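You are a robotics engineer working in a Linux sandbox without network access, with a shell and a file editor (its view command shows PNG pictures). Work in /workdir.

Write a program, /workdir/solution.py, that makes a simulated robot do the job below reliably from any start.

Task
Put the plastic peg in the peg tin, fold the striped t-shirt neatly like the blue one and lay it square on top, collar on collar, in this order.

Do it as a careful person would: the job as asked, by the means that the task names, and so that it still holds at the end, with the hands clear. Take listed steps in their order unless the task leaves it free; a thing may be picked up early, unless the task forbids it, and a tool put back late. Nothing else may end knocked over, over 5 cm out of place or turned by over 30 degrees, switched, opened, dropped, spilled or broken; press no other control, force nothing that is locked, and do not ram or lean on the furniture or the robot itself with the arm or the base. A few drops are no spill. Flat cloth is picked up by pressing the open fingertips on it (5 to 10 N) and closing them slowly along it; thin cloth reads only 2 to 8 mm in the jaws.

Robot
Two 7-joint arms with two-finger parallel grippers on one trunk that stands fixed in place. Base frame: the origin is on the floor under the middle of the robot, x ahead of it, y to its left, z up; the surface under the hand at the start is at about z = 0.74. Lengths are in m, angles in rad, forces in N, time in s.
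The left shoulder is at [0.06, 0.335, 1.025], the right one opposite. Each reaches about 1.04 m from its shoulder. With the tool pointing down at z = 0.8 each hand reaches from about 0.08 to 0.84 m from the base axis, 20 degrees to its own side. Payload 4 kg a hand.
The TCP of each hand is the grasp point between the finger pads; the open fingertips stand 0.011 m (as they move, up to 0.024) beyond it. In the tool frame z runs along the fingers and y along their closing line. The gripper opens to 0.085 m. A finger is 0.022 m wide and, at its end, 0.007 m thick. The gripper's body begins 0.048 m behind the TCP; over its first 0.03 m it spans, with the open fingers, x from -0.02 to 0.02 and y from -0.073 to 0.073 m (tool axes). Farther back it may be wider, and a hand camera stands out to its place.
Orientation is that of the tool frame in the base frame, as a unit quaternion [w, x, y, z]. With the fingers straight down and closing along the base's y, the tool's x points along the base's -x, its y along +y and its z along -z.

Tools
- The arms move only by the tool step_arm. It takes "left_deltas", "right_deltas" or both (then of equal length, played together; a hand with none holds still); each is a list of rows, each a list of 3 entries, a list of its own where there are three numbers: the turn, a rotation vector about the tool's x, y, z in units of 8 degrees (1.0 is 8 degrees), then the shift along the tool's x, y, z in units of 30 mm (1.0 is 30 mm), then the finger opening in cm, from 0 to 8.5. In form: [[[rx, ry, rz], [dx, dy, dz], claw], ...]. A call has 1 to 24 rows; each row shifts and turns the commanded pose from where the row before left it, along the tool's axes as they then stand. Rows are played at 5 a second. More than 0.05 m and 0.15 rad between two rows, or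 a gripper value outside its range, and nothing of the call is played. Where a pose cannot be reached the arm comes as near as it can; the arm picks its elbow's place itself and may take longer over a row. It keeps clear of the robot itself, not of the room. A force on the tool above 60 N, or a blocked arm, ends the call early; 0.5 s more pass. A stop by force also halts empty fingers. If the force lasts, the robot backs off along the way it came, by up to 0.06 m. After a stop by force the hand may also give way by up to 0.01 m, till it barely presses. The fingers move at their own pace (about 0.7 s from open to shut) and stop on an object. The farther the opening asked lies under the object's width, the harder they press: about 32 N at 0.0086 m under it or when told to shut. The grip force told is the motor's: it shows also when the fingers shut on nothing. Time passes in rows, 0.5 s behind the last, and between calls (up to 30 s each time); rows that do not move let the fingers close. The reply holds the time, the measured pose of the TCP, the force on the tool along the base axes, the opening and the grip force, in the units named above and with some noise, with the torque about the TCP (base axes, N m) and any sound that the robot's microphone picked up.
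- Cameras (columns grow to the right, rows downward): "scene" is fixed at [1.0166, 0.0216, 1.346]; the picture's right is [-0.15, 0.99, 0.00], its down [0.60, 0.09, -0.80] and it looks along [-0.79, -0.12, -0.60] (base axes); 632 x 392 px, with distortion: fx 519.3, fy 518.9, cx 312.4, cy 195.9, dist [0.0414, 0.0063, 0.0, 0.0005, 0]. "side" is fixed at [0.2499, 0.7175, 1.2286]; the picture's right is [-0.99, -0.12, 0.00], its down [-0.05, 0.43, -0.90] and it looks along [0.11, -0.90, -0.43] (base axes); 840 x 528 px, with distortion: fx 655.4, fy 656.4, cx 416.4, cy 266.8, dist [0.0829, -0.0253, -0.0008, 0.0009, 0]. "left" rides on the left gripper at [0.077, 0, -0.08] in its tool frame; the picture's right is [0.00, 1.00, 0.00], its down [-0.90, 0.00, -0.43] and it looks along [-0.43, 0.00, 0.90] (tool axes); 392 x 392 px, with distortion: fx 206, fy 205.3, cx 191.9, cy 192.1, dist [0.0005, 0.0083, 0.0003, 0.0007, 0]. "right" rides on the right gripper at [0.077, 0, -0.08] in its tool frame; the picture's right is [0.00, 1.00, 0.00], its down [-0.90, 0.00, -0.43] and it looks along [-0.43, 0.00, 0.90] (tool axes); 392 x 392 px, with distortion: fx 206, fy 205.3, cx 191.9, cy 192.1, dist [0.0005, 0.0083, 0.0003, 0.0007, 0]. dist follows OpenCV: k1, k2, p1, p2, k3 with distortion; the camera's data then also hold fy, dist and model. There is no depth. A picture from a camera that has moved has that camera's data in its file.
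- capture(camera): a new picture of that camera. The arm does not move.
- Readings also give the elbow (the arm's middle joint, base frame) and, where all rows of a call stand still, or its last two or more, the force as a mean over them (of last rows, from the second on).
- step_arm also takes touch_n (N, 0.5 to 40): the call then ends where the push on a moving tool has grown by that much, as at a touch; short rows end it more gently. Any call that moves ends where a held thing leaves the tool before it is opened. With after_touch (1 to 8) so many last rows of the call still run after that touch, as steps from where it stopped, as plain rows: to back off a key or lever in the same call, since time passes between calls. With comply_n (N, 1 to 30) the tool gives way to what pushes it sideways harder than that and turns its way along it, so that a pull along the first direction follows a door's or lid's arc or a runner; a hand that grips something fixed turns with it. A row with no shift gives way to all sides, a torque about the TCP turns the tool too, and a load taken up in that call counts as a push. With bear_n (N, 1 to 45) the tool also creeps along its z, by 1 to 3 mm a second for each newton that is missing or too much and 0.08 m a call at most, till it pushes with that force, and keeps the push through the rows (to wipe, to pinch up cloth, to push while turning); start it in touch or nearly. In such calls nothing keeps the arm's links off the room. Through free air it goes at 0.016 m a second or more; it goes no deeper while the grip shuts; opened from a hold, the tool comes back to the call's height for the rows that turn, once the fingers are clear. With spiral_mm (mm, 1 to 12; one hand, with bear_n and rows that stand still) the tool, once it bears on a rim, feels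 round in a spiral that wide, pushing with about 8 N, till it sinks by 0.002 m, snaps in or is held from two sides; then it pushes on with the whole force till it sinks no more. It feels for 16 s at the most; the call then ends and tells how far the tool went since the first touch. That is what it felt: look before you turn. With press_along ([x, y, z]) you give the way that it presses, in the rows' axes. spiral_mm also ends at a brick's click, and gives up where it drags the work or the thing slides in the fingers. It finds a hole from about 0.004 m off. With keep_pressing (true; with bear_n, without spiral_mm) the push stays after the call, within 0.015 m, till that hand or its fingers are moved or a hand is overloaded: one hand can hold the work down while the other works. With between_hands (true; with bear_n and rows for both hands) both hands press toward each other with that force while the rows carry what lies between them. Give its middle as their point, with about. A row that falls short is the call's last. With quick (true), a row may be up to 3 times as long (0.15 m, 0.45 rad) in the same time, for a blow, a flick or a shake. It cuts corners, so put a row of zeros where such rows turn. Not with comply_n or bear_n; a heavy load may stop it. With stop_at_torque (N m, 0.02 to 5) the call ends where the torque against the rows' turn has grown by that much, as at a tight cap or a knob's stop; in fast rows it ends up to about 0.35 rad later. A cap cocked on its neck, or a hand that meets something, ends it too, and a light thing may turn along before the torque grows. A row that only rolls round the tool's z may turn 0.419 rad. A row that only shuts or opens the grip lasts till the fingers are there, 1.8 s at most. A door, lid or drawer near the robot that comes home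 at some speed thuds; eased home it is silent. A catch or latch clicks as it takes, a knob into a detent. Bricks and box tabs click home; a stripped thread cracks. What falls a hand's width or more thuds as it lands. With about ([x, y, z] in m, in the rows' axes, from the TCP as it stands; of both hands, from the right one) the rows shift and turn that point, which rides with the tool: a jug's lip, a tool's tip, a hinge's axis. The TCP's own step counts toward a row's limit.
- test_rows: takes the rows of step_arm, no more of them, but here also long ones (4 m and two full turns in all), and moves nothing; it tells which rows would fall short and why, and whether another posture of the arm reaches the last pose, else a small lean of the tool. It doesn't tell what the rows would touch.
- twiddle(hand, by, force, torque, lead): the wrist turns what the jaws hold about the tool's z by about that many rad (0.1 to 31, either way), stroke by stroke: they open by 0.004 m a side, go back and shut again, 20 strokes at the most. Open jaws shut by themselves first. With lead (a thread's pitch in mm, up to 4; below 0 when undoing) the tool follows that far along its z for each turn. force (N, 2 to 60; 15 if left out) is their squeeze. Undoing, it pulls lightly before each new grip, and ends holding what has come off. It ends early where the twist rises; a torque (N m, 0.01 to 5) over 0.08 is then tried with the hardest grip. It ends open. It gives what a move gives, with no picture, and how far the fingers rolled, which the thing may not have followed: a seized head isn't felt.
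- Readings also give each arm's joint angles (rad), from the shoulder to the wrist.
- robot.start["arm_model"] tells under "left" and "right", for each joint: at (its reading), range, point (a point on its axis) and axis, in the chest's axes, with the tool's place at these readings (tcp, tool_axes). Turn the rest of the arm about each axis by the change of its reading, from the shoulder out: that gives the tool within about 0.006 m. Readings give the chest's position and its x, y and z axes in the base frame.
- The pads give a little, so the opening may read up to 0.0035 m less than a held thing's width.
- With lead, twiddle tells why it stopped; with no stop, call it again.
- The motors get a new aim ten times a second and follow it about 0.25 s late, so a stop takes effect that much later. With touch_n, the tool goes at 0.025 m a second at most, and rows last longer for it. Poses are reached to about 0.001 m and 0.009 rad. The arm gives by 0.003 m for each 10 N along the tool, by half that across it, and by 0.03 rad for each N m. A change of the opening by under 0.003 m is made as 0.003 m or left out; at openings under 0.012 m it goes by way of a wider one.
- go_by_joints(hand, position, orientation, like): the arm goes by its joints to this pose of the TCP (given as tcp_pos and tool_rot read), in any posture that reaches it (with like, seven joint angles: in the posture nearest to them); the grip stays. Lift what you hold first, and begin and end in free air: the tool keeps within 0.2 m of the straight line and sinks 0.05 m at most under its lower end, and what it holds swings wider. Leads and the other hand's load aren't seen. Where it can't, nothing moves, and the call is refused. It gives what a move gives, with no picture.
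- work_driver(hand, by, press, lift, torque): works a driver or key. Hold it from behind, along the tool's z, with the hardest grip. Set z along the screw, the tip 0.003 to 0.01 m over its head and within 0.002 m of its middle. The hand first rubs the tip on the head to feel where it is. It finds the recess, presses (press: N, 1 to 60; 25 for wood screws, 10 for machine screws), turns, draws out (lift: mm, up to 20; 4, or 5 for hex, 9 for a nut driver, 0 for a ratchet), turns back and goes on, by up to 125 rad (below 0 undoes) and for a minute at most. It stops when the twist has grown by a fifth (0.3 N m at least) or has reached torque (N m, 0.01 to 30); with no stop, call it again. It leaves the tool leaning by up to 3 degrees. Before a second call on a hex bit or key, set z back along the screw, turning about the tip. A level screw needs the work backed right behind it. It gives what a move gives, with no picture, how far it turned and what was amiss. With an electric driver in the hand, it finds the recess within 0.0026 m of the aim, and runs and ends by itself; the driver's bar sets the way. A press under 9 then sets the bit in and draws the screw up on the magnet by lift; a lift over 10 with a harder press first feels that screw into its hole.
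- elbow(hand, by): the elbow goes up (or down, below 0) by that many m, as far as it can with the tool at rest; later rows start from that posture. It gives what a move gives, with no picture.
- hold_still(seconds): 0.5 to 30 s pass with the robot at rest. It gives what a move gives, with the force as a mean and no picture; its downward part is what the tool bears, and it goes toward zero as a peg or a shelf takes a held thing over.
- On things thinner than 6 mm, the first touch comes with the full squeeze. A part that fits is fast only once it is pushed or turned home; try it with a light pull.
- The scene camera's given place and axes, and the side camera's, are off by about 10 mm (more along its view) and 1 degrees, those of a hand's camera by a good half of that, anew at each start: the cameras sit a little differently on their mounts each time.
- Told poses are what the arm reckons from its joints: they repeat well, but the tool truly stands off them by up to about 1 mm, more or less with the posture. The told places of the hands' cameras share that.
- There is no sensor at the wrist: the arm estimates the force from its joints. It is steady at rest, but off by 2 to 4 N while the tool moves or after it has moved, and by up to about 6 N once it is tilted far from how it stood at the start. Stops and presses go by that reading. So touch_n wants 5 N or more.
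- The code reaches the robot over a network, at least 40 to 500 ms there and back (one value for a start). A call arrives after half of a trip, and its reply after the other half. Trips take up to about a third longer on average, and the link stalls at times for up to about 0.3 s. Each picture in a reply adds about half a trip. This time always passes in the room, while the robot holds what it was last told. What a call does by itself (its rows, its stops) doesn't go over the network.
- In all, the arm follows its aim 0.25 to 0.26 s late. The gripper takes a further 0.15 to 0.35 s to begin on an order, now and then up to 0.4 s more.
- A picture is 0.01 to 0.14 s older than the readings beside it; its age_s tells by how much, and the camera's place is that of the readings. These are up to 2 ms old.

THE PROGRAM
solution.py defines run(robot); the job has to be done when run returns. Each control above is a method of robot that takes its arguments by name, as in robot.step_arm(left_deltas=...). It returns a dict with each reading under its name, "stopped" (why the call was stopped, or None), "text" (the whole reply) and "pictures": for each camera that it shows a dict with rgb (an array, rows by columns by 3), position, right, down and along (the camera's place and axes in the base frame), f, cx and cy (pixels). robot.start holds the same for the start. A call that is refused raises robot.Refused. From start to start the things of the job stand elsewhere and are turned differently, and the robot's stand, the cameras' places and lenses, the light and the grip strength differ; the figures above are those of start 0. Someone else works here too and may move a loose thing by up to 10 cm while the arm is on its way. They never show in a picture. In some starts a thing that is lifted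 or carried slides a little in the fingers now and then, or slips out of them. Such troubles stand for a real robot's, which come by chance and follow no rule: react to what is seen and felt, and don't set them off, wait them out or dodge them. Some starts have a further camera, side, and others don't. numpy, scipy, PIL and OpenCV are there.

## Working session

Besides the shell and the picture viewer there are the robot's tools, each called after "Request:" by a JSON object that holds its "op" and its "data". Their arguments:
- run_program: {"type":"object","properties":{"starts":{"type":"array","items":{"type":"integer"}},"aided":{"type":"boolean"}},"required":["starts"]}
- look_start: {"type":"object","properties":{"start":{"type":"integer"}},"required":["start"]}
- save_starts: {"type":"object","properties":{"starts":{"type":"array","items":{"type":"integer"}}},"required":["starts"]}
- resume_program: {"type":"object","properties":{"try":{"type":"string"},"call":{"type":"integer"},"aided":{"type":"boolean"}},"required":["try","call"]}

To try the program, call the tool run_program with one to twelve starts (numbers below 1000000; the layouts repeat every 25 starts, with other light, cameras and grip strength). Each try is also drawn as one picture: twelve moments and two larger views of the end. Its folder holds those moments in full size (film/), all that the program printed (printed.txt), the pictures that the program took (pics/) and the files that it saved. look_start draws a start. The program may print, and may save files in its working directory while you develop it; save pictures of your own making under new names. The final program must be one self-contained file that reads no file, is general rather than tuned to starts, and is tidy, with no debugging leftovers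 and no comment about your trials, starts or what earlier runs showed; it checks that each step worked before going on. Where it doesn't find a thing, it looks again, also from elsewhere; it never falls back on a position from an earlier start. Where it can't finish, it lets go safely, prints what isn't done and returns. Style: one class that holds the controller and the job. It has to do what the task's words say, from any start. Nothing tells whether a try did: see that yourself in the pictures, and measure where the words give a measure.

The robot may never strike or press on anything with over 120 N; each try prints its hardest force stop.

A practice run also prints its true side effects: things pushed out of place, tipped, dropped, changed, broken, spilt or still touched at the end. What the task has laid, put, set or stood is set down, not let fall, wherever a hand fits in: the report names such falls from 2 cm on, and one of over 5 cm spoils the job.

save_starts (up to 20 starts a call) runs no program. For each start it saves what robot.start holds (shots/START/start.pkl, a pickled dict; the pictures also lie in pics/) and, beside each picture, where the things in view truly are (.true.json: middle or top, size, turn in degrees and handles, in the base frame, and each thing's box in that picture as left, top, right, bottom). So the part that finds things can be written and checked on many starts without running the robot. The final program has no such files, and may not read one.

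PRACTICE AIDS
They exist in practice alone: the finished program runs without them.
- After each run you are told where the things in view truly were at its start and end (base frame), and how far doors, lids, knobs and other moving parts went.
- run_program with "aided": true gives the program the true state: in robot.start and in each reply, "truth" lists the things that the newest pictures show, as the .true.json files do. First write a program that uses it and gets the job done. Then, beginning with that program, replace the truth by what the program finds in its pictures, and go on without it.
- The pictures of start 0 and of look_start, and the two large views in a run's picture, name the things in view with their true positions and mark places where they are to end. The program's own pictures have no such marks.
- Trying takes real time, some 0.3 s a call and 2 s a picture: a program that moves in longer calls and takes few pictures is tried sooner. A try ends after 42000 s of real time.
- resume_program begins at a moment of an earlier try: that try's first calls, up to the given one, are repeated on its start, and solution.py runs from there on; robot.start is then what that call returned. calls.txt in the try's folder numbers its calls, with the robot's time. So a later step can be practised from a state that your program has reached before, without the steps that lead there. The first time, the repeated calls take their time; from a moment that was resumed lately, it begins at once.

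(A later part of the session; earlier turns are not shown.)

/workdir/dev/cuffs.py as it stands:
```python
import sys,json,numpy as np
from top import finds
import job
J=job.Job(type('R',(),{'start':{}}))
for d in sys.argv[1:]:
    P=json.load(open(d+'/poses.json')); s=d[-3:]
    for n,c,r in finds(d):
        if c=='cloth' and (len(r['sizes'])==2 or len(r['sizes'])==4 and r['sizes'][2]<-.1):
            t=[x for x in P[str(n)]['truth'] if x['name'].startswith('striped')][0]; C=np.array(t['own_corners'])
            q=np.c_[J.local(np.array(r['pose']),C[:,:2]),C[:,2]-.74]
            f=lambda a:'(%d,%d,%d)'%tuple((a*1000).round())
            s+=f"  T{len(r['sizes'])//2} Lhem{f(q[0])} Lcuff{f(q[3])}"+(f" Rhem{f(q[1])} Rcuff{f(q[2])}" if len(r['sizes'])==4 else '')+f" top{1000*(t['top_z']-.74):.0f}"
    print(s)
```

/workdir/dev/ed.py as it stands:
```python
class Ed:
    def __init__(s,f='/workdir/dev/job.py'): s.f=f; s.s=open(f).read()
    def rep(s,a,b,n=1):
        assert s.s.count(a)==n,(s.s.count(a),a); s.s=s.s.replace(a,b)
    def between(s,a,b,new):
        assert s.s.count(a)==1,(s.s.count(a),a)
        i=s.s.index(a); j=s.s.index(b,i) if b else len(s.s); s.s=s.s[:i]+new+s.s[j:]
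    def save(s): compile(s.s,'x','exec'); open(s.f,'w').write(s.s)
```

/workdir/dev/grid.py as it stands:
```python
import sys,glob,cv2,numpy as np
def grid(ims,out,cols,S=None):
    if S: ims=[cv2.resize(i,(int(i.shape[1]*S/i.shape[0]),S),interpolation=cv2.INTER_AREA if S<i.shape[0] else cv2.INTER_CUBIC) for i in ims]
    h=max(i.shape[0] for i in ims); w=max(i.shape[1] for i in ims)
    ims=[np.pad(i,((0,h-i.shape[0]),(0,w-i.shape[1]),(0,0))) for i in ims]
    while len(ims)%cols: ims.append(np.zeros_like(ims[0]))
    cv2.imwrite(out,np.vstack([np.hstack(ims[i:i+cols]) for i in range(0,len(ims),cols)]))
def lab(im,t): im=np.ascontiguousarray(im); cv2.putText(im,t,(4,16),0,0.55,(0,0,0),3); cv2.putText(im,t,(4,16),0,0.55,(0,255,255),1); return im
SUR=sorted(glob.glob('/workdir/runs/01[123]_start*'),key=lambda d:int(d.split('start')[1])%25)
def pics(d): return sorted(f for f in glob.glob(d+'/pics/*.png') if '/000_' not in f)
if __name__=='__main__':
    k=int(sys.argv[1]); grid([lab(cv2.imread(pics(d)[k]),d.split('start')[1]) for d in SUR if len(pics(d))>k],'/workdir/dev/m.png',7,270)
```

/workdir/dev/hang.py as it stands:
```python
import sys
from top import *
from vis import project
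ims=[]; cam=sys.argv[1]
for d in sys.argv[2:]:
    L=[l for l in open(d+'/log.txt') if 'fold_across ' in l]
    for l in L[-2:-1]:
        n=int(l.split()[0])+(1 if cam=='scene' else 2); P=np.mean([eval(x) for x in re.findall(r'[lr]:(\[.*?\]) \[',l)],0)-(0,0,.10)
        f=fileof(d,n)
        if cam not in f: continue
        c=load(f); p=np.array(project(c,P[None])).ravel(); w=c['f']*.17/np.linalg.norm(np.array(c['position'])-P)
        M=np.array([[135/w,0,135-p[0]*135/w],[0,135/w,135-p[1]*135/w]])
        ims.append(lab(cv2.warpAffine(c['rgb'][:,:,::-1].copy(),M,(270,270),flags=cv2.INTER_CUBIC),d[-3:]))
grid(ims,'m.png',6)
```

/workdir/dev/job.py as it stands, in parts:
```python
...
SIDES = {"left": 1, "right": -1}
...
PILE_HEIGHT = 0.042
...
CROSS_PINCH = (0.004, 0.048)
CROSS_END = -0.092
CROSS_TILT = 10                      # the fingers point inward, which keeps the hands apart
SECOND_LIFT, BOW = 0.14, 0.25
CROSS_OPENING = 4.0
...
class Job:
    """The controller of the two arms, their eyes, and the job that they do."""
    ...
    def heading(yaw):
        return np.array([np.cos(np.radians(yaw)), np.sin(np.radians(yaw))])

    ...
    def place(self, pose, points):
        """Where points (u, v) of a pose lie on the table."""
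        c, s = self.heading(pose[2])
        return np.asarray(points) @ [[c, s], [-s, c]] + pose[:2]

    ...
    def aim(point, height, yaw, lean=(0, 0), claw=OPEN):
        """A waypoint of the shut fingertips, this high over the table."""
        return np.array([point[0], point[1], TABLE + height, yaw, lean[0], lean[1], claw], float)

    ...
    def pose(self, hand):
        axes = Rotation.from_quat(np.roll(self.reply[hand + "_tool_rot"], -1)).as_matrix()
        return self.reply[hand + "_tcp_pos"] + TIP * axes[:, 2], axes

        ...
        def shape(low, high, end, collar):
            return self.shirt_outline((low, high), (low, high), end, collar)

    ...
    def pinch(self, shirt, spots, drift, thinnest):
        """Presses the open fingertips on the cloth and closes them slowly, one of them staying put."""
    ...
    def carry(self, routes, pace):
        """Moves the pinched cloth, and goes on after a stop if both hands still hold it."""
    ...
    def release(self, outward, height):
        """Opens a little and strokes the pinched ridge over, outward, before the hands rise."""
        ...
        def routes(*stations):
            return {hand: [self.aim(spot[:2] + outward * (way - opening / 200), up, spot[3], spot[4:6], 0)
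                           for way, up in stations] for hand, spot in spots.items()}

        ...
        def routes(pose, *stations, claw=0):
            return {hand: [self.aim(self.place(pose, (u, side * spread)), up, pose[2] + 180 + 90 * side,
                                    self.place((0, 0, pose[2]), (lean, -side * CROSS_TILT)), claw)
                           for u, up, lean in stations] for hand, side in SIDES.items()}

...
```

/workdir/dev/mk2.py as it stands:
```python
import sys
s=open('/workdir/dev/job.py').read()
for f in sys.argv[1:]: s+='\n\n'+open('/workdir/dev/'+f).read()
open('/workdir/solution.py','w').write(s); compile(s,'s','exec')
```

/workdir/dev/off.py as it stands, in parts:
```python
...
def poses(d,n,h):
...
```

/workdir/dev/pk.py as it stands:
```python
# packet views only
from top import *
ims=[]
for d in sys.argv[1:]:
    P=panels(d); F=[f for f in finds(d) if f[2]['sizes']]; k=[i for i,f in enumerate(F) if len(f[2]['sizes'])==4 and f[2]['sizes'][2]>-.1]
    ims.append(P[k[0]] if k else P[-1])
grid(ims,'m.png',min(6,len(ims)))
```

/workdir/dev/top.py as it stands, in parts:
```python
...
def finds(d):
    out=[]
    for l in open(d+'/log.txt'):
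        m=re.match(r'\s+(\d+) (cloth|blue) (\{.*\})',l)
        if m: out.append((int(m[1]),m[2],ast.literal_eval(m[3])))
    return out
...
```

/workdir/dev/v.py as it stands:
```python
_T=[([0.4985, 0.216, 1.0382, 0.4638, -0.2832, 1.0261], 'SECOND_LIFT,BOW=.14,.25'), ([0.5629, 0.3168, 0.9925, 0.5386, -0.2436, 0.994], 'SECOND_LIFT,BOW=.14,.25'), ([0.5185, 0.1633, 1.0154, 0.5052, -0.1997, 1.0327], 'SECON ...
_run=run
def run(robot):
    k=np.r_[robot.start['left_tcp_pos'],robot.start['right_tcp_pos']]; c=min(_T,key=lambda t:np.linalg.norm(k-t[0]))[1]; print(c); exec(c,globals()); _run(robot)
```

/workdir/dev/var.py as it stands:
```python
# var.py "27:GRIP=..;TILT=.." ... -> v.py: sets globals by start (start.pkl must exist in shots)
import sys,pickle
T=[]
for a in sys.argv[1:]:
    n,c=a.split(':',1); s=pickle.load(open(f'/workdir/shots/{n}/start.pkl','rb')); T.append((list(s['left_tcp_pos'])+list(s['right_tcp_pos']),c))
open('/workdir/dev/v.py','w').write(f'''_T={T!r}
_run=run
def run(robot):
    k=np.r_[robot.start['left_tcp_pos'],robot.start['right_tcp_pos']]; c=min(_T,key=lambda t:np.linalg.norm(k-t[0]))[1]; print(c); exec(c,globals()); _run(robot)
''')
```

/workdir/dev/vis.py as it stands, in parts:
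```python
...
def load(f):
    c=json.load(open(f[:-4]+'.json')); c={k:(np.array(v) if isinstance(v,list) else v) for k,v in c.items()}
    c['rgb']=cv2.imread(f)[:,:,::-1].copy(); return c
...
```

```bash
cd /workdir/dev && for s in 16 19 22 27 28 38; do echo "$s $(head -n1 /workdir/runs/021_start$s/printed.txt)"; grep -E "cloth \{" /workdir/runs/021_start$s/log.txt | sed -E "s/'pose': \[[^]]*\], //" | cut -c1-110 | tail -3; grep -E "fold_across|cross|lay" /workdir/runs/021_start$s/log.txt | grep -oE "gap[0-9.]+ g[0-9.]+" | tr '\n' ' ' | cut -c1-300; echo; done; python3 pk.py /workdir/runs/021_start{16,19,22,27,28,38} && cp m.png a.png; python3 hang.py scene /workdir/runs/024_start{5,23,9,35,17,18} /workdir/runs/023_start1{07,08,09,10,12,21}; python3 -c "
import cv2,numpy as np
a=cv2.imread('a.png');b=cv2.imread('m.png');w=max(a.shape[1],b.shape[1])
f=lambda x:np.pad(x,((0,0),(0,w-x.shape[1]),(0,0)))
cv2.imwrite('m.png',np.vstack([f(a),f(b)]))"
```

```text
16 GRIP,TILT,ROLL=.066,0,25
    59 cloth {'sizes': [0.085, 0.083, -0.207, -0.011], 'seen': 1.0, 'ragged': 0.008}
    82 cloth {'sizes': [0.08, 0.104, -0.007, -0.007], 'seen': 1.0, 'ragged': 0.006}
    88 cloth {'sizes': [0.079, 0.105, -0.007, -0.006], 'seen': 1.0, 'ragged': 0.004}

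19 GRIP,TILT,ROLL=.045,10,28
    57 cloth {'sizes': [0.08, 0.079, -0.211, -0.001], 'seen': 1.0, 'ragged': 0.006}
    80 cloth {'sizes': [0.077, 0.092, -0.009, 0.001], 'seen': 1.0, 'ragged': 0.002}
    86 cloth {'sizes': [0.078, 0.092, -0.009, 0.001], 'seen': 1.0, 'ragged': 0.002}

22 GRIP,TILT,ROLL=.022,22,22
    57 cloth {'sizes': [0.081, 0.083, -0.213, -0.005], 'seen': 1.0, 'ragged': 0.004}
    80 cloth {'sizes': [0.077, 0.1, -0.008, -0.01], 'seen': 0.985, 'ragged': 0.002}
    86 cloth {'sizes': [0.076, 0.1, -0.008, -0.01], 'seen': 0.982, 'ragged': 0.003}

27 GRIP,TILT,ROLL=.045,10,10
    61 cloth {'sizes': [0.082, 0.084, -0.212, -0.008], 'seen': 0.923, 'ragged': 0.004}
    84 cloth {'sizes': [0.079, 0.101, -0.008, -0.008], 'seen': 0.993, 'ragged': 0.002}
    90 cloth {'sizes': [0.079, 0.101, -0.007, -0.008], 'seen': 0.985, 'ragged': 0.002}

28 GRIP,TILT,ROLL=.03,18,18
    57 cloth {'sizes': [0.081, 0.084, -0.202, -0.003], 'seen': 0.975, 'ragged': 0.011}
    80 cloth {'sizes': [0.078, 0.097, -0.004, -0.008], 'seen': 0.989, 'ragged': 0.003}
    86 cloth {'sizes': [0.078, 0.097, -0.004, -0.008], 'seen': 1.0, 'ragged': 0.003}

38 GRIP,TILT,ROLL=.038,13,13
    57 cloth {'sizes': [0.079, 0.086, -0.212, -0.006], 'seen': 1.0, 'ragged': 0.004}
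    80 cloth {'sizes': [0.078, 0.103, -0.009, -0.014], 'seen': 1.0, 'ragged': 0.002}
    86 cloth {'sizes': [0.079, 0.103, -0.009, -0.013], 'seen': 1.0, 'ragged': 0.002}
```

View /workdir/dev/m.png

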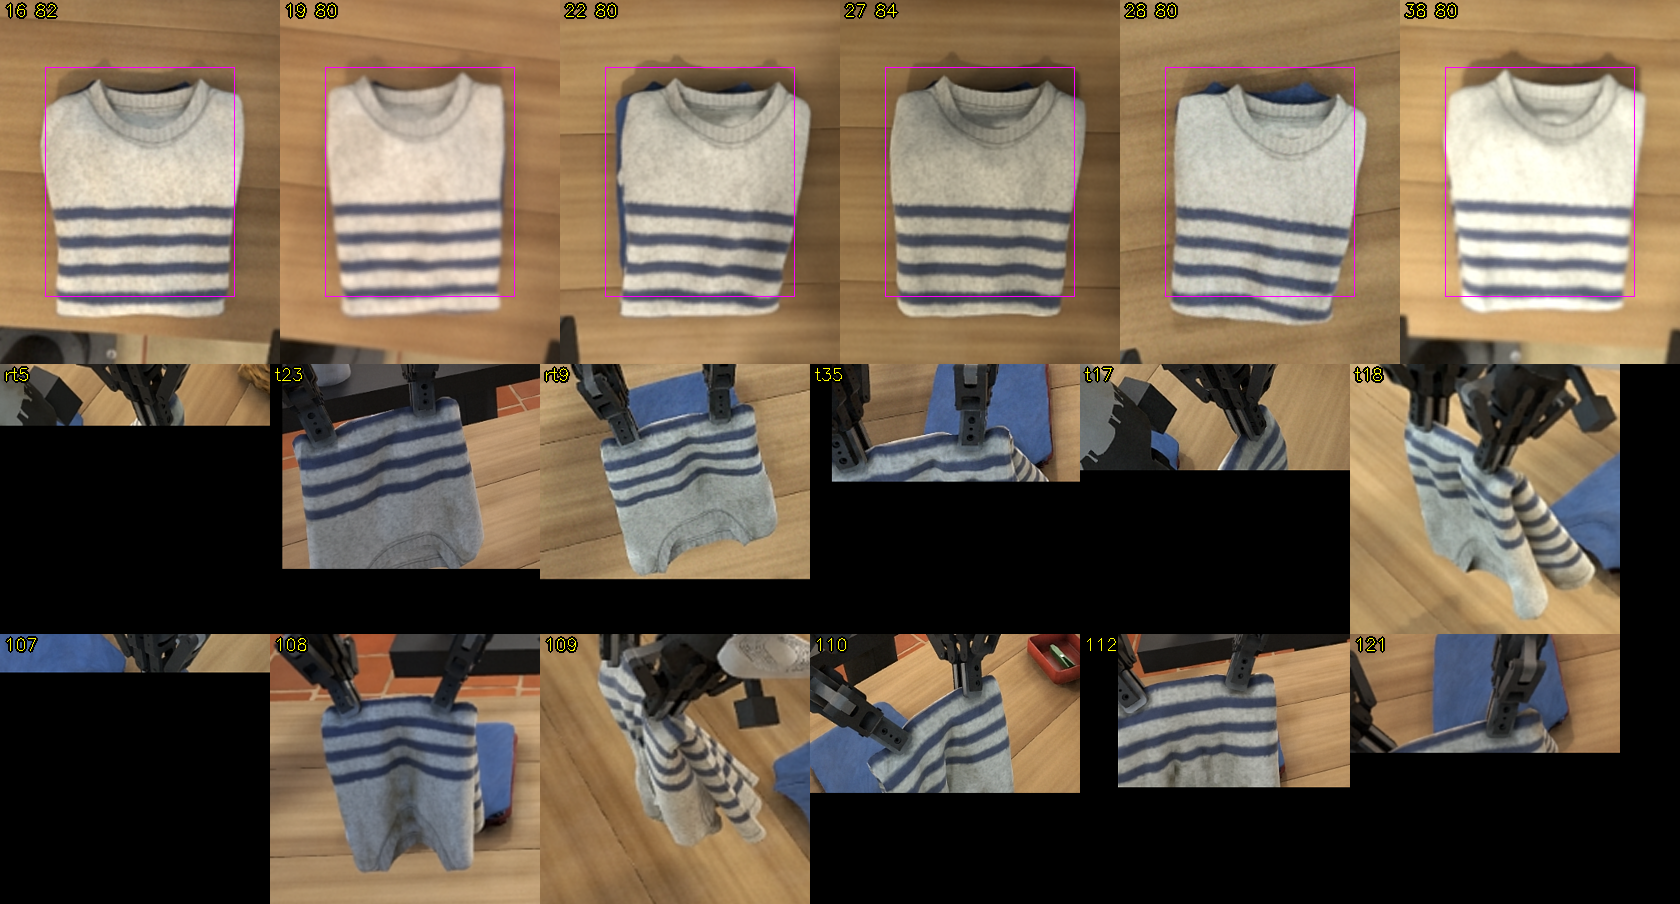

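```bash
cd /workdir/dev && cat > p25.py <<'E'
from ed import Ed
e=Ed()
e.rep('''SIDE_PINCHES = {"left": (0.173, 0.079), "right": (-0.193, 0.098)}''','''SIDE_PINCHES = {"left": (0.173, 0.084), "right": (-0.193, 0.090)}''')
e.rep('''CROSS_PINCH = (0.004, 0.048)''','''CROSS_PINCH = (0.004, 0.044)''')
e.rep('''SECOND_LIFT, BOW = 0.14, 0.25
''','''SECOND_LIFT, BOW = 0.165, 0.55
ROLL, TWIST, RUN = 28, 0, 0.28
''')
e.between('''        def routes(pose, *stations, claw=0):''','''        self.release(-self.heading(self.pile[2])''','''        def routes(pose, *stations, claw=0):
            return {hand: [self.aim(self.place(pose, (u, side * spread)), up, pose[2] + 180 + (90 + k * TWIST) * side,
                                    self.place((0, 0, pose[2]), (lean, -side * (CROSS_TILT + k * (ROLL - CROSS_TILT)))), claw)
                           for u, up, lean, k in stations] for hand, side in SIDES.items()}

        spots = routes(shirt["pose"], (fold, 0.01, 0, 0), claw=CROSS_OPENING)
        self.pinch(shirt, {hand: route[0] for hand, route in spots.items()}, self.heading(shirt["pose"][2]), 0.0058)
        self.carry(routes(shirt["pose"], (fold + 0.06, 0.05, 0, 1), (fold + 0.2, hang, 25, 1), (fold + 0.2, clear, 30, 1)),
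                   pace=0.04)
        self.carry(routes(self.pile, *[(CROSS_END + run, clear, 35, 1)] * 4), pace=0.028)
        self.carry(routes(self.pile, (CROSS_END + run - 0.008, PILE_HEIGHT + hang, 35, 1),
                          (CROSS_END + run - 0.14, PILE_HEIGHT + hang / 2, 30, 1),
                          (CROSS_END + 0.024, PILE_HEIGHT + 0.032, 25, 0), (CROSS_END, PILE_HEIGHT + 0.02, 25, 0)), pace=0.03)
''')
e.rep('''hang, run, (fold, spread) = 0.235, 0.28, CROSS_PINCH''','''hang, run, (fold, spread) = 0.235, RUN, CROSS_PINCH''')
e.save()
E
python3 p25.py; cat > short.py <<'E'
Job.return_pile=lambda s:None
_stow=Job.stow_peg
def _once(s):
    if not hasattr(s,'tin'): s.tin=_stow(s)
    return s.tin
Job.stow_peg=_once
E
python3 var.py "0:ROLL=28" "1:ROLL=21" "2:ROLL,TWIST=14,18" "3:ROLL,TWIST=14,18" "7:ROLL,TWIST=14,-18" "8:ROLL,TWIST=14,-18" "10:ROLL,RUN=10,.36" "11:ROLL,RUN=21,.36" "12:ROLL,RUN=10,.22" "14:ROLL,TWIST=24,14" "20:ROLL,TWIST=24,-14" "24:ROLL,CROSS_TILT,CROSS_PINCH=30,18,(.004,.032)" && python3 mk2.py log.py short.py v.py && cp job.py job_025.py; grep -h "tuck/pinch\|fold_across/pinch" /workdir/runs/024_start4/log.txt | grep -E "gap[0-9]\.[0-9]" | sed -E 's/ \[[-0-9, ]*\] F/ F/g' | cut -c1-220;  grep -h "fold_across/pinch" /workdir/runs/024_start*/log.txt | grep -oE "gap[0-9]\.[0-9] g[0-9.]+" | tr '\n' ' '
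```

```text
41 [84.6] fold_sides/tuck/pinch l:[0.754, -0.051, 0.747] F[-1.5, 4.6, 7.2] gap3.6 g12.7 r:[0.385, -0.046, 0.744] F[4.2, 3.7, 8.2] gap3.9 g11.1 
56 [110.5] fold_sides/tuck/pinch l:[0.765, -0.062, 0.747] F[-1.0, -1.3, 7.3] gap3.1 g11.6 r:[0.4, -0.118, 0.744] F[3.6, -2.9, 6.1] gap3.9 g36.7 
71 [133.2] fold_sides/tuck/pinch l:[0.756, -0.08, 0.75] F[-0.4, 0.4, 6.9] gap1.3 g36.6 r:[0.395, -0.14, 0.746] F[2.3, -1.7, 8.0] gap3.6 g11.0 
74 [139.1] fold_sides/tuck/pinch l:[0.755, -0.081, 0.749] F[0.2, -0.6, 10.4] gap1.6 g0.2 
77 [144.9] fold_sides/tuck/pinch l:[0.755, -0.08, 0.749] F[1.1, -1.4, 10.3] gap0.0 g30.2 
89 [166.4] fold_sides/tuck/pinch l:[0.76, -0.082, 0.748] F[-1.5, -0.1, 6.4] gap0.0 g29.7 r:[0.396, -0.141, 0.746] F[1.0, -3.1, 6.8] gap3.6 g8.0 
92 [172.2] fold_sides/tuck/pinch l:[0.759, -0.08, 0.748] F[0.7, -1.7, 8.8] gap0.0 g29.6 
95 [178.1] fold_sides/tuck/pinch l:[0.758, -0.082, 0.748] F[1.3, -3.4, 10.8] gap0.0 g26.8 
117 [226.0] lay_on_pile/fold_across/pinch l:[0.596, 0.014, 0.746] F[-4.9, -1.1, 7.4] gap7.5 g16.2 r:[0.607, -0.074, 0.746] F[1.8, -1.5, 6.6] gap6.5 g14.1 
gap6.4 g21.4 gap6.9 g22.8 gap7.9 g9.9 gap7.6 g11.3 gap5.9 g25.2 gap6.8 g20.4 gap6.8 g18.2 gap6.5 g20.9 gap6.8 g14.8 gap6.4 g16.2 gap6.6 g14.9 gap6.3 g15.4 gap6.3 g16.6 gap6.7 g17.1 gap8.0 g12.6 gap7.2 g11.3 gap7.1 g15.3 gap6.5 g24.8 gap7.5 g16.2 gap6.5 g14.1 gap6.5 g25.7 gap6.5 g22.3 gap7.7 g11.9 gap7.1 g12.3 
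```

```bash
cd /workdir/dev && cat > p25b.py <<'E'
from ed import Ed
e=Ed()
e.rep('''[*np.arange(opening - 0.4, 1.0, -0.4), 0, 0, 0, 0]''','''[*np.arange(opening - 0.4, 0.69, -0.4)] + [0] * 7''')
e.save()
E
python3 p25b.py && python3 mk2.py log.py short.py v.py && cp job.py job_025.py
```

```text
(no output)
```

Request:
{"op": "run_program", "data": {"starts": [0,1,2,3,7,8,10,11,12,14,20,24], "aided": true}}

```text
start 0: the program ran to its end; ended at 175 s after 95 calls; force stops 0; side effects: wa pile was pushed out of place; picture: runs/025_start0/film.png
truly, at the start (base frame, m): plastic peg middle [0.339, -0.018, 0.748], turned 144.0 degrees; peg tin top [0.466, 0.167, 0.744], turned -101.0 degrees; striped t-shirt middle [0.493, -0.215, 0.742], its own corners (two of the hem, then the upper outer ends) [[0.253, -0.061, 0.742], [0.271, -0.393, 0.742], [0.621, -0.461, 0.743], [0.595, 0.043, 0.743]], the middle of its top edge [0.696, -0.204, 0.742], 100% lying open; peg tin middle [0.466, 0.167, 0.76], turned -101.0 degrees; folded blue t-shirt middle [0.444, -0.603, 0.771], turned -91.0 degrees; folded red t-shirt middle [0.442, -0.602, 0.75], turned -94.0 degrees
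truly, at the end (base frame, m): plastic peg middle [0.467, 0.166, 0.752], turned 170.0 degrees; peg tin top [0.466, 0.167, 0.744], turned -101.0 degrees; striped t-shirt middle [0.486, -0.268, 0.799], its own corners (two of the hem, then the upper outer ends) [[0.595, -0.259, 0.791], [0.587, -0.318, 0.792], [0.532, -0.218, 0.806], [0.533, -0.325, 0.807]], the middle of its top edge [0.595, -0.274, 0.791], 26% lying open; folded blue t-shirt middle [0.496, -0.269, 0.771], turned -92.0 degrees; peg tin middle [0.466, 0.167, 0.76], turned -101.0 degrees; folded red t-shirt middle [0.494, -0.271, 0.75], turned -93.0 degrees; washing basket middle [0.82, 0.21, 0.81], turned -90.0 degrees
ROLL=28
The shirt is within 0.5 cm of the pile's size, 0.5 cm of its edges and 2 degrees of square; 0.2 cm stick out.
The job is done.

start 1: the program ran to its end; ended at 163 s after 93 calls; force stops 0; side effects: wa pile was pushed out of place; picture: runs/025_start1/film.png
truly, at the start (base frame, m): plastic peg middle [0.267, 0.069, 0.748], turned 43.0 degrees; peg tin top [0.414, 0.136, 0.744], turned -97.0 degrees; striped t-shirt middle [0.493, -0.215, 0.742], its own corners (two of the hem, then the upper outer ends) [[0.253, -0.061, 0.742], [0.271, -0.393, 0.742], [0.621, -0.461, 0.743], [0.595, 0.043, 0.743]], the middle of its top edge [0.696, -0.204, 0.742], 100% lying open; peg tin middle [0.414, 0.136, 0.76], turned -97.0 degrees; folded blue t-shirt middle [0.43, -0.62, 0.771], turned -115.0 degrees; folded red t-shirt middle [0.428, -0.611, 0.75], turned -118.0 degrees
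truly, at the end (base frame, m): plastic peg middle [0.413, 0.137, 0.752], turned 173.0 degrees; peg tin top [0.414, 0.136, 0.744], turned -97.0 degrees; striped t-shirt middle [0.506, -0.291, 0.796], its own corners (two of the hem, then the upper outer ends) [[0.618, -0.261, 0.786], [0.605, -0.343, 0.792], [0.555, -0.237, 0.8], [0.554, -0.356, 0.8]], the middle of its top edge [0.614, -0.298, 0.788], 26% lying open; folded blue t-shirt middle [0.516, -0.294, 0.771], turned -96.0 degrees; folded red t-shirt middle [0.514, -0.299, 0.75], turned -97.0 degrees; peg tin middle [0.414, 0.136, 0.76], turned -97.0 degrees; washing basket middle [0.82, 0.21, 0.81], turned -90.0 degrees
ROLL=21
The shirt is within 0.3 cm of the pile's size, 0.6 cm of its edges and 1 degrees of square; 0.2 cm stick out.
The job is done.

start 2: the program ran to its end; ended at 172 s after 104 calls; force stops 0; side effects: wa pile was pushed out of place; picture: runs/025_start2/film.png
truly, at the start (base frame, m): plastic peg middle [0.407, 0.334, 0.748], turned 123.0 degrees; peg tin top [0.407, 0.188, 0.744], turned -78.0 degrees; striped t-shirt middle [0.457, -0.129, 0.742], its own corners (two of the hem, then the upper outer ends) [[0.217, 0.025, 0.742], [0.235, -0.307, 0.742], [0.585, -0.375, 0.743], [0.559, 0.129, 0.743]], the middle of its top edge [0.66, -0.118, 0.742], 100% lying open; peg tin middle [0.407, 0.188, 0.76], turned -78.0 degrees
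truly, at the end (base frame, m): plastic peg middle [0.404, 0.189, 0.752], turned -168.0 degrees; peg tin top [0.407, 0.188, 0.744], turned -78.0 degrees; striped t-shirt middle [0.503, -0.262, 0.797], its own corners (two of the hem, then the upper outer ends) [[0.609, -0.226, 0.788], [0.608, -0.3, 0.792], [0.536, -0.208, 0.799], [0.554, -0.329, 0.798]], the middle of its top edge [0.614, -0.263, 0.785], 26% lying open; folded blue t-shirt middle [0.514, -0.264, 0.771], turned -90.0 degrees; peg tin middle [0.407, 0.188, 0.76], turned -78.0 degrees; folded red t-shirt middle [0.512, -0.265, 0.75], turned -91.0 degrees; washing basket middle [0.82, 0.31, 0.81], turned -90.0 degrees
ROLL,TWIST=14,18
The shirt is within 0.4 cm of the pile's size, 0.3 cm of its edges and 0 degrees of square; 0.2 cm stick out.
The job is done.

start 3: the program ran to its end; ended at 175 s after 95 calls; force stops 0; side effects: wa pile was pushed out of place; picture: runs/025_start3/film.png
truly, at the start (base frame, m): plastic peg middle [0.36, 0.327, 0.748], turned -156.0 degrees; peg tin top [0.517, 0.3, 0.744], turned -85.0 degrees; striped t-shirt middle [0.493, -0.065, 0.742], its own corners (two of the hem, then the upper outer ends) [[0.253, 0.089, 0.742], [0.271, -0.243, 0.742], [0.621, -0.311, 0.743], [0.595, 0.193, 0.743]], the middle of its top edge [0.696, -0.054, 0.742], 100% lying open; peg tin middle [0.517, 0.3, 0.76], turned -85.0 degrees; washing basket middle [0.82, 0.36, 0.81], turned -90.0 degrees
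truly, at the end (base frame, m): plastic peg middle [0.519, 0.294, 0.752], turned -175.0 degrees; peg tin top [0.517, 0.3, 0.744], turned -85.0 degrees; striped t-shirt middle [0.438, -0.259, 0.796], its own corners (two of the hem, then the upper outer ends) [[0.548, -0.254, 0.786], [0.532, -0.329, 0.791], [0.49, -0.213, 0.796], [0.466, -0.29, 0.807]], the middle of its top edge [0.541, -0.278, 0.784], 26% lying open; peg tin middle [0.517, 0.3, 0.76], turned -85.0 degrees; folded blue t-shirt middle [0.448, -0.262, 0.771], turned -100.0 degrees; folded red t-shirt middle [0.445, -0.268, 0.75], turned -101.0 degrees; washing basket middle [0.82, 0.36, 0.81], turned -90.0 degrees
ROLL,TWIST=14,18
The shirt is within 0.3 cm of the pile's size, 0.4 cm of its edges and 1 degrees of square; 0.2 cm stick out.
The job is done.

start 7: the program ran to its end; ended at 156 s after 91 calls; force stops 0; side effects: wa pile was pushed out of place; picture: runs/025_start7/film.png
truly, at the start (base frame, m): plastic peg middle [0.336, 0.26, 0.748], turned -121.0 degrees; peg tin top [0.522, 0.252, 0.744], turned -102.0 degrees; striped t-shirt middle [0.543, -0.115, 0.742], its own corners (two of the hem, then the upper outer ends) [[0.303, 0.039, 0.742], [0.32, -0.293, 0.742], [0.671, -0.361, 0.743], [0.645, 0.143, 0.743]], the middle of its top edge [0.746, -0.104, 0.742], 100% lying open; peg tin middle [0.522, 0.252, 0.76], turned -102.0 degrees
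truly, at the end (base frame, m): plastic peg middle [0.515, 0.252, 0.752], turned 169.0 degrees; peg tin top [0.522, 0.252, 0.744], turned -102.0 degrees; striped t-shirt middle [0.499, -0.27, 0.794], its own corners (two of the hem, then the upper outer ends) [[0.602, -0.213, 0.784], [0.607, -0.322, 0.794], [0.556, -0.234, 0.793], [0.556, -0.315, 0.799]], the middle of its top edge [0.609, -0.257, 0.788], 27% lying open; peg tin middle [0.522, 0.252, 0.76], turned -102.0 degrees; folded blue t-shirt middle [0.504, -0.267, 0.771], turned -85.0 degrees; folded red t-shirt middle [0.503, -0.264, 0.75], turned -85.0 degrees; washing basket middle [0.87, 0.31, 0.81], turned -90.0 degrees
ROLL,TWIST=14,-18
The shirt is within 2.0 cm of the pile's size, 1.6 cm of its edges and 2 degrees of square; 0.4 cm stick out.
The job is done.

start 8: the program ran to its end; ended at 173 s after 93 calls; force stops 0; side effects: wa pile was pushed out of place; picture: runs/025_start8/film.png
truly, at the start (base frame, m): plastic peg middle [0.423, 0.097, 0.748], turned 16.0 degrees; peg tin top [0.567, 0.167, 0.744], turned -96.0 degrees; striped t-shirt middle [0.593, -0.165, 0.742], its own corners (two of the hem, then the upper outer ends) [[0.353, -0.011, 0.742], [0.37, -0.343, 0.742], [0.721, -0.411, 0.743], [0.695, 0.093, 0.743]], the middle of its top edge [0.796, -0.154, 0.742], 100% lying open; peg tin middle [0.567, 0.167, 0.76], turned -96.0 degrees; washing basket middle [0.92, 0.26, 0.81], turned -90.0 degrees
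truly, at the end (base frame, m): plastic peg middle [0.569, 0.166, 0.752], turned -6.0 degrees; peg tin top [0.567, 0.167, 0.744], turned -96.0 degrees; striped t-shirt middle [0.535, -0.268, 0.795], its own corners (two of the hem, then the upper outer ends) [[0.639, -0.22, 0.786], [0.644, -0.324, 0.789], [0.59, -0.224, 0.805], [0.591, -0.314, 0.791]], the middle of its top edge [0.643, -0.258, 0.786], 27% lying open; folded blue t-shirt middle [0.538, -0.271, 0.771], turned -89.0 degrees; folded red t-shirt middle [0.537, -0.27, 0.75], turned -90.0 degrees; peg tin middle [0.567, 0.167, 0.76], turned -96.0 degrees
ROLL,TWIST=14,-18
The shirt is within 1.5 cm of the pile's size, 1.0 cm of its edges and 1 degrees of square; 0.2 cm stick out.
The job is done.

start 10: the program ran to its end; ended at 171 s after 91 calls; force stops 0; side effects: wa pile was pushed out of place; picture: runs/025_start10/film.png
truly, at the start (base frame, m): plastic peg middle [0.373, 0.129, 0.748], turned 32.0 degrees; peg tin top [0.584, 0.172, 0.744], turned -112.0 degrees; striped t-shirt middle [0.576, -0.229, 0.742], its own corners (two of the hem, then the upper outer ends) [[0.335, -0.076, 0.742], [0.355, -0.409, 0.742], [0.705, -0.474, 0.743], [0.676, 0.03, 0.743]], the middle of its top edge [0.779, -0.217, 0.742], 100% lying open; peg tin middle [0.584, 0.172, 0.76], turned -112.0 degrees; folded blue t-shirt middle [0.505, -0.659, 0.771], turned -116.0 degrees; folded red t-shirt middle [0.503, -0.65, 0.75], turned -119.0 degrees
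truly, at the end (base frame, m): plastic peg middle [0.585, 0.171, 0.752], turned -21.0 degrees; peg tin top [0.584, 0.172, 0.744], turned -112.0 degrees; striped t-shirt middle [0.526, -0.299, 0.794], its own corners (two of the hem, then the upper outer ends) [[0.635, -0.261, 0.789], [0.63, -0.359, 0.785], [0.59, -0.26, 0.795], [0.58, -0.35, 0.79]], the middle of its top edge [0.634, -0.311, 0.788], 27% lying open; folded blue t-shirt middle [0.531, -0.296, 0.771], turned -93.0 degrees; folded red t-shirt middle [0.529, -0.299, 0.75], turned -94.0 degrees; peg tin middle [0.584, 0.172, 0.76], turned -112.0 degrees
ROLL,RUN=10,.36
The shirt is within 2.5 cm of the pile's size, 2.3 cm of its edges and 3 degrees of square; 0.2 cm stick out.
The job is done.

start 11: the program ran to its end; ended at 182 s after 91 calls; force stops 0; side effects: wa pile was pushed out of place; picture: runs/025_start11/film.png
truly, at the start (base frame, m): plastic peg middle [0.329, 0.226, 0.748], turned -62.0 degrees; peg tin top [0.5, 0.19, 0.744], turned -90.0 degrees; striped t-shirt middle [0.531, -0.131, 0.742], its own corners (two of the hem, then the upper outer ends) [[0.291, 0.023, 0.742], [0.309, -0.31, 0.742], [0.659, -0.377, 0.743], [0.632, 0.127, 0.743]], the middle of its top edge [0.734, -0.12, 0.742], 100% lying open; peg tin middle [0.5, 0.19, 0.76], turned -90.0 degrees
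truly, at the end (base frame, m): plastic peg middle [0.502, 0.189, 0.752], turned 1.0 degrees; peg tin top [0.5, 0.19, 0.744], turned -90.0 degrees; striped t-shirt middle [0.502, -0.272, 0.794], its own corners (two of the hem, then the upper outer ends) [[0.602, -0.244, 0.793], [0.608, -0.306, 0.788], [0.549, -0.22, 0.798], [0.558, -0.315, 0.792]], the middle of its top edge [0.612, -0.267, 0.789], 27% lying open; folded blue t-shirt middle [0.508, -0.273, 0.771], turned -88.0 degrees; peg tin middle [0.5, 0.19, 0.76], turned -90.0 degrees; folded red t-shirt middle [0.508, -0.272, 0.75], turned -89.0 degrees; washing basket middle [0.87, 0.31, 0.81], turned -90.0 degrees
ROLL,RUN=21,.36
The shirt is within 1.1 cm of the pile's size, 0.7 cm of its edges and 0 degrees of square; 0.3 cm stick out.
The job is done.

start 12: the program ran to its end; ended at 189 s after 93 calls; force stops 0; side effects: wa pile was pushed out of place; picture: runs/025_start12/film.png
truly, at the start (base frame, m): plastic peg middle [0.434, 0.123, 0.748], turned 91.0 degrees; peg tin top [0.554, 0.166, 0.744], turned -87.0 degrees; striped t-shirt middle [0.528, -0.185, 0.742], its own corners (two of the hem, then the upper outer ends) [[0.287, -0.032, 0.742], [0.307, -0.365, 0.742], [0.657, -0.43, 0.743], [0.628, 0.074, 0.743]], the middle of its top edge [0.731, -0.173, 0.742], 100% lying open; peg tin middle [0.554, 0.166, 0.76], turned -87.0 degrees; washing basket middle [0.87, 0.26, 0.81], turned -90.0 degrees
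truly, at the end (base frame, m): plastic peg middle [0.554, 0.165, 0.752], turned -177.0 degrees; peg tin top [0.554, 0.166, 0.744], turned -87.0 degrees; striped t-shirt middle [0.524, -0.262, 0.797], its own corners (two of the hem, then the upper outer ends) [[0.628, -0.222, 0.786], [0.599, -0.32, 0.791], [0.577, -0.215, 0.801], [0.57, -0.316, 0.807]], the middle of its top edge [0.631, -0.261, 0.783], 26% lying open; folded blue t-shirt middle [0.539, -0.267, 0.771], turned -91.0 degrees; folded red t-shirt middle [0.538, -0.268, 0.75], turned -92.0 degrees; peg tin middle [0.554, 0.166, 0.76], turned -87.0 degrees; washing basket middle [0.87, 0.26, 0.81], turned -90.0 degrees
ROLL,RUN=10,.22
The shirt is within 1.3 cm of the pile's size, 0.9 cm of its edges and 2 degrees of square; 0.3 cm stick out.
The job is done.

start 14: the program ran to its end; ended at 182 s after 95 calls; force stops 0; side effects: wa pile was pushed out of place; picture: runs/025_start14/film.png
truly, at the start (base frame, m): plastic peg middle [0.29, 0.195, 0.748], turned 13.0 degrees; peg tin top [0.443, 0.296, 0.744], turned -112.0 degrees; striped t-shirt middle [0.493, -0.065, 0.742], its own corners (two of the hem, then the upper outer ends) [[0.253, 0.089, 0.742], [0.271, -0.243, 0.742], [0.621, -0.311, 0.743], [0.595, 0.193, 0.743]], the middle of its top edge [0.696, -0.054, 0.742], 100% lying open; peg tin middle [0.443, 0.296, 0.76], turned -112.0 degrees; washing basket middle [0.82, 0.36, 0.81], turned -90.0 degrees
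truly, at the end (base frame, m): plastic peg middle [0.445, 0.291, 0.752], turned -22.0 degrees; peg tin top [0.443, 0.296, 0.744], turned -112.0 degrees; striped t-shirt middle [0.506, -0.262, 0.796], its own corners (two of the hem, then the upper outer ends) [[0.602, -0.264, 0.79], [0.599, -0.322, 0.795], [0.56, -0.215, 0.797], [0.558, -0.294, 0.808]], the middle of its top edge [0.607, -0.281, 0.785], 27% lying open; peg tin middle [0.443, 0.296, 0.76], turned -112.0 degrees; folded blue t-shirt middle [0.512, -0.266, 0.771], turned -100.0 degrees; folded red t-shirt middle [0.51, -0.272, 0.75], turned -102.0 degrees; washing basket middle [0.82, 0.36, 0.81], turned -90.0 degrees
ROLL,TWIST=24,14
The shirt is within 1.1 cm of the pile's size, 0.9 cm of its edges and 1 degrees of square; 0.4 cm stick out.
The job is done.

start 20: the program ran to its end; ended at 174 s after 95 calls; force stops 0; side effects: wa pile was pushed out of place; picture: runs/025_start20/film.png
truly, at the start (base frame, m): plastic peg middle [0.386, 0.074, 0.748], turned 13.0 degrees; peg tin top [0.602, 0.136, 0.744], turned -65.0 degrees; striped t-shirt middle [0.543, -0.215, 0.742], its own corners (two of the hem, then the upper outer ends) [[0.303, -0.061, 0.742], [0.32, -0.393, 0.742], [0.671, -0.461, 0.743], [0.645, 0.043, 0.743]], the middle of its top edge [0.746, -0.204, 0.742], 100% lying open; peg tin middle [0.602, 0.136, 0.76], turned -65.0 degrees; washing basket middle [0.87, 0.21, 0.81], turned -90.0 degrees; folded blue t-shirt middle [0.438, -0.651, 0.771], turned -79.0 degrees; folded red t-shirt middle [0.437, -0.642, 0.75], turned -81.0 degrees
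truly, at the end (base frame, m): plastic peg middle [0.601, 0.135, 0.752], turned 25.0 degrees; peg tin top [0.602, 0.136, 0.744], turned -65.0 degrees; striped t-shirt middle [0.483, -0.31, 0.794], its own corners (two of the hem, then the upper outer ends) [[0.591, -0.27, 0.787], [0.592, -0.362, 0.785], [0.525, -0.25, 0.795], [0.539, -0.364, 0.792]], the middle of its top edge [0.593, -0.299, 0.788], 27% lying open; folded blue t-shirt middle [0.487, -0.315, 0.771], turned -90.0 degrees; folded red t-shirt middle [0.484, -0.316, 0.75], turned -91.0 degrees; peg tin middle [0.602, 0.136, 0.76], turned -65.0 degrees; washing basket middle [0.87, 0.21, 0.81], turned -90.0 degrees
ROLL,TWIST=24,-14
The shirt is within 1.3 cm of the pile's size, 1.5 cm of its edges and 2 degrees of square; 0.2 cm stick out.
The job is done.

start 24: the program ran to its end; ended at 172 s after 91 calls; force stops 0; side effects: wa pile was pushed out of place; picture: runs/025_start24/film.png
truly, at the start (base frame, m): plastic peg middle [0.458, 0.184, 0.748], turned -48.0 degrees; peg tin top [0.596, 0.189, 0.744], turned -98.0 degrees; striped t-shirt middle [0.593, -0.165, 0.742], its own corners (two of the hem, then the upper outer ends) [[0.353, -0.011, 0.742], [0.371, -0.343, 0.742], [0.721, -0.411, 0.743], [0.695, 0.093, 0.743]], the middle of its top edge [0.796, -0.154, 0.742], 100% lying open; peg tin middle [0.596, 0.189, 0.76], turned -98.0 degrees; folded blue t-shirt middle [0.592, -0.569, 0.771], turned -87.0 degrees; folded red t-shirt middle [0.592, -0.565, 0.75], turned -90.0 degrees
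truly, at the end (base frame, m): plastic peg middle [0.595, 0.188, 0.752], turned -8.0 degrees; peg tin top [0.596, 0.189, 0.744], turned -98.0 degrees; striped t-shirt middle [0.525, -0.27, 0.798], its own corners (two of the hem, then the upper outer ends) [[0.614, -0.253, 0.788], [0.629, -0.314, 0.791], [0.57, -0.24, 0.813], [0.566, -0.212, 0.815]], the middle of its top edge [0.632, -0.266, 0.783], 26% lying open; folded blue t-shirt middle [0.532, -0.273, 0.771], turned -87.0 degrees; folded red t-shirt middle [0.532, -0.27, 0.75], turned -87.0 degrees; peg tin middle [0.596, 0.189, 0.76], turned -98.0 degrees
ROLL,CROSS_TILT,CROSS_PINCH=30,18,(.004,.032)
The shirt is within 0.6 cm of the pile's size, 0.3 cm of its edges and 1 degrees of square; 0.4 cm stick out.
The job is done.
```

```bash
cd /workdir/dev; R=$(for s in 0 1 2 3 7 8 10 11 12 14 20 24; do echo /workdir/runs/025_start$s; done); cat > tab.py <<'E'
import sys,re,json,numpy as np
from top import finds
for d in sys.argv[1:]:
    F=finds(d); pk=[r for n,c,r in F if len(r['sizes'])==4 and r['sizes'][2]>-.1]; st=[r for n,c,r in F if len(r['sizes'])==4]
    if not pk: print(d,'no packet'); continue
    w=np.array(pk[0]['sizes'])*1000; z=np.array(st[0]['sizes'])*1000
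    s=f"{d.split('start')[1]:>3} {open(d+'/printed.txt').readline().strip()[:34]:34} strip {z[0]:.0f}/{z[1]:.0f} c{z[3]:+.0f} -> {w[0]:.0f}/{w[1]:.0f} c{w[3]:+.0f} diff{w[1]-w[0]:+.0f} len{231-w[2]:.0f}"
    t=[p['truth'] for p in json.load(open(d+'/poses.json')).values() if p['truth'] and any(x['name'].startswith('striped') for x in p['truth']) and any('blue' in x['name'] for x in p['truth'])]
    if t:
        T={x['name']:x for x in t[-1]}; c=T['striped t-shirt']; b=T['folded blue t-shirt']
        a=np.radians(b['yaw']+90); R=np.array([[np.cos(a),-np.sin(a)],[np.sin(a),np.cos(a)]]); loc=lambda p:((np.array(p)[...,:2]-b['centre'][:2])@R*1000).round().astype(int).tolist()
        s+=' '+str(sorted(loc(c['corners']),key=lambda p:(p[0]>0,p[1]>0))).replace(' ','')+f" neck{loc(c['neck'])} top{(c['top_z']-.782)*1000:.0f}"
    print(s)
E
python3 tab.py $R; python3 cuffs.py $R | sed -E 's/T1.*T2//'; python3 pk.py $R
```

```text
  0 ROLL=28                            strip 87/81 c+4 -> 80/96 c+1 diff+16 len228 [[-109,-81],[-98,83],[91,-91],[96,88]] neck[99, -2] top39
  1 ROLL=21                            strip 87/76 c+3 -> 79/96 c+1 diff+17 len230 [[-104,-79],[-105,78],[95,-79],[91,97]] neck[98, 6] top36
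  2 ROLL,TWIST=14,18                   strip 85/78 c+0 -> 77/93 c-1 diff+16 len230 [[-110,-74],[-113,72],[94,-86],[95,90]] neck[100, 1] top36
  3 ROLL,TWIST=14,18                   strip 85/81 c+6 -> 78/96 c+1 diff+18 len228 [[-111,-80],[-108,75],[85,-93],[89,95]] neck[94, 0] top38
  7 ROLL,TWIST=14,-18                  strip 85/81 c+8 -> 77/105 c+4 diff+28 len232 [[-104,-81],[-101,81],[89,-106],[98,90]] neck[105, 1] top36
  8 ROLL,TWIST=14,-18                  strip 81/79 c-1 -> 75/102 c+5 diff+27 len227 [[-98,-77],[-107,78],[95,-95],[93,101]] neck[105, 11] top36
 10 ROLL,RUN=10,.36                    strip 83/80 c+2 -> 76/107 c+0 diff+31 len229 [[-107,-75],[-102,78],[82,-111],[93,90]] neck[104, -10] top36
 11 ROLL,RUN=21,.36                    strip 85/84 c+6 -> 80/100 c+4 diff+20 len231 [[-107,-77],[-105,80],[98,-88],[95,97]] neck[104, 2] top35
 12 ROLL,RUN=10,.22                    strip 87/78 c+10 -> 78/101 c+5 diff+23 len224 [[-111,-77],[-110,83],[80,-92],[88,97]] neck[92, 8] top37
 14 ROLL,TWIST=24,14                   strip 87/79 c-1 -> 78/100 c-4 diff+22 len226 [[-99,-81],[-112,76],[95,-78],[92,101]] neck[96, 2] top35
 20 ROLL,TWIST=24,-14                  strip 83/78 c+11 -> 77/101 c+5 diff+24 len229 [[-100,-74],[-101,82],[94,-92],[91,105]] neck[106, 16] top37
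 24 ROLL,CROSS_TILT,CROSS_PINCH=30,18, strip 84/85 c-5 -> 81/98 c-1 diff+17 len229 [[-108,-76],[-102,82],[104,-76],[95,100]] neck[100, 2] top42
rt0   Lhem(-214,20,2) Lcuff(128,-77,4) Rhem(-211,-27,1) Rcuff(128,52,4) top27
rt1   Lhem(-212,31,2) Lcuff(126,-88,7) Rhem(-211,-32,2) Rcuff(130,54,5) top27
rt2   Lhem(-210,11,2) Lcuff(136,-82,4) Rhem(-212,-28,2) Rcuff(112,45,5) top26
rt3   Lhem(-210,12,2) Lcuff(126,-25,12) Rhem(-211,-26,2) Rcuff(132,66,7) top25
rt7   Lhem(-214,11,2) Lcuff(131,-82,3) Rhem(-211,-33,2) Rcuff(129,46,4) top23
rt8   Lhem(-208,9,2) Lcuff(132,-42,11) Rhem(-212,-24,2) Rcuff(131,62,5) top24
t10   Lhem(-208,14,2) Lcuff(133,-82,2) Rhem(-210,-37,1) Rcuff(131,65,7) top25
t11   Lhem(-208,17,2) Lcuff(134,-75,1) Rhem(-210,-33,1) Rcuff(129,55,5) top23
t12   Lhem(-212,25,2) Lcuff(126,-82,5) Rhem(-210,-25,2) Rcuff(127,52,4) top26
t14   Lhem(-208,9,2) Lcuff(129,-23,12) Rhem(-213,-27,2) Rcuff(127,65,5) top25
t20   Lhem(-209,13,2) Lcuff(130,-79,6) Rhem(-211,-19,1) Rcuff(126,56,4) top25
t24   Lhem(-201,19,2) Lcuff(127,47,23) Rhem(-210,-23,2) Rcuff(129,19,9) top33
```

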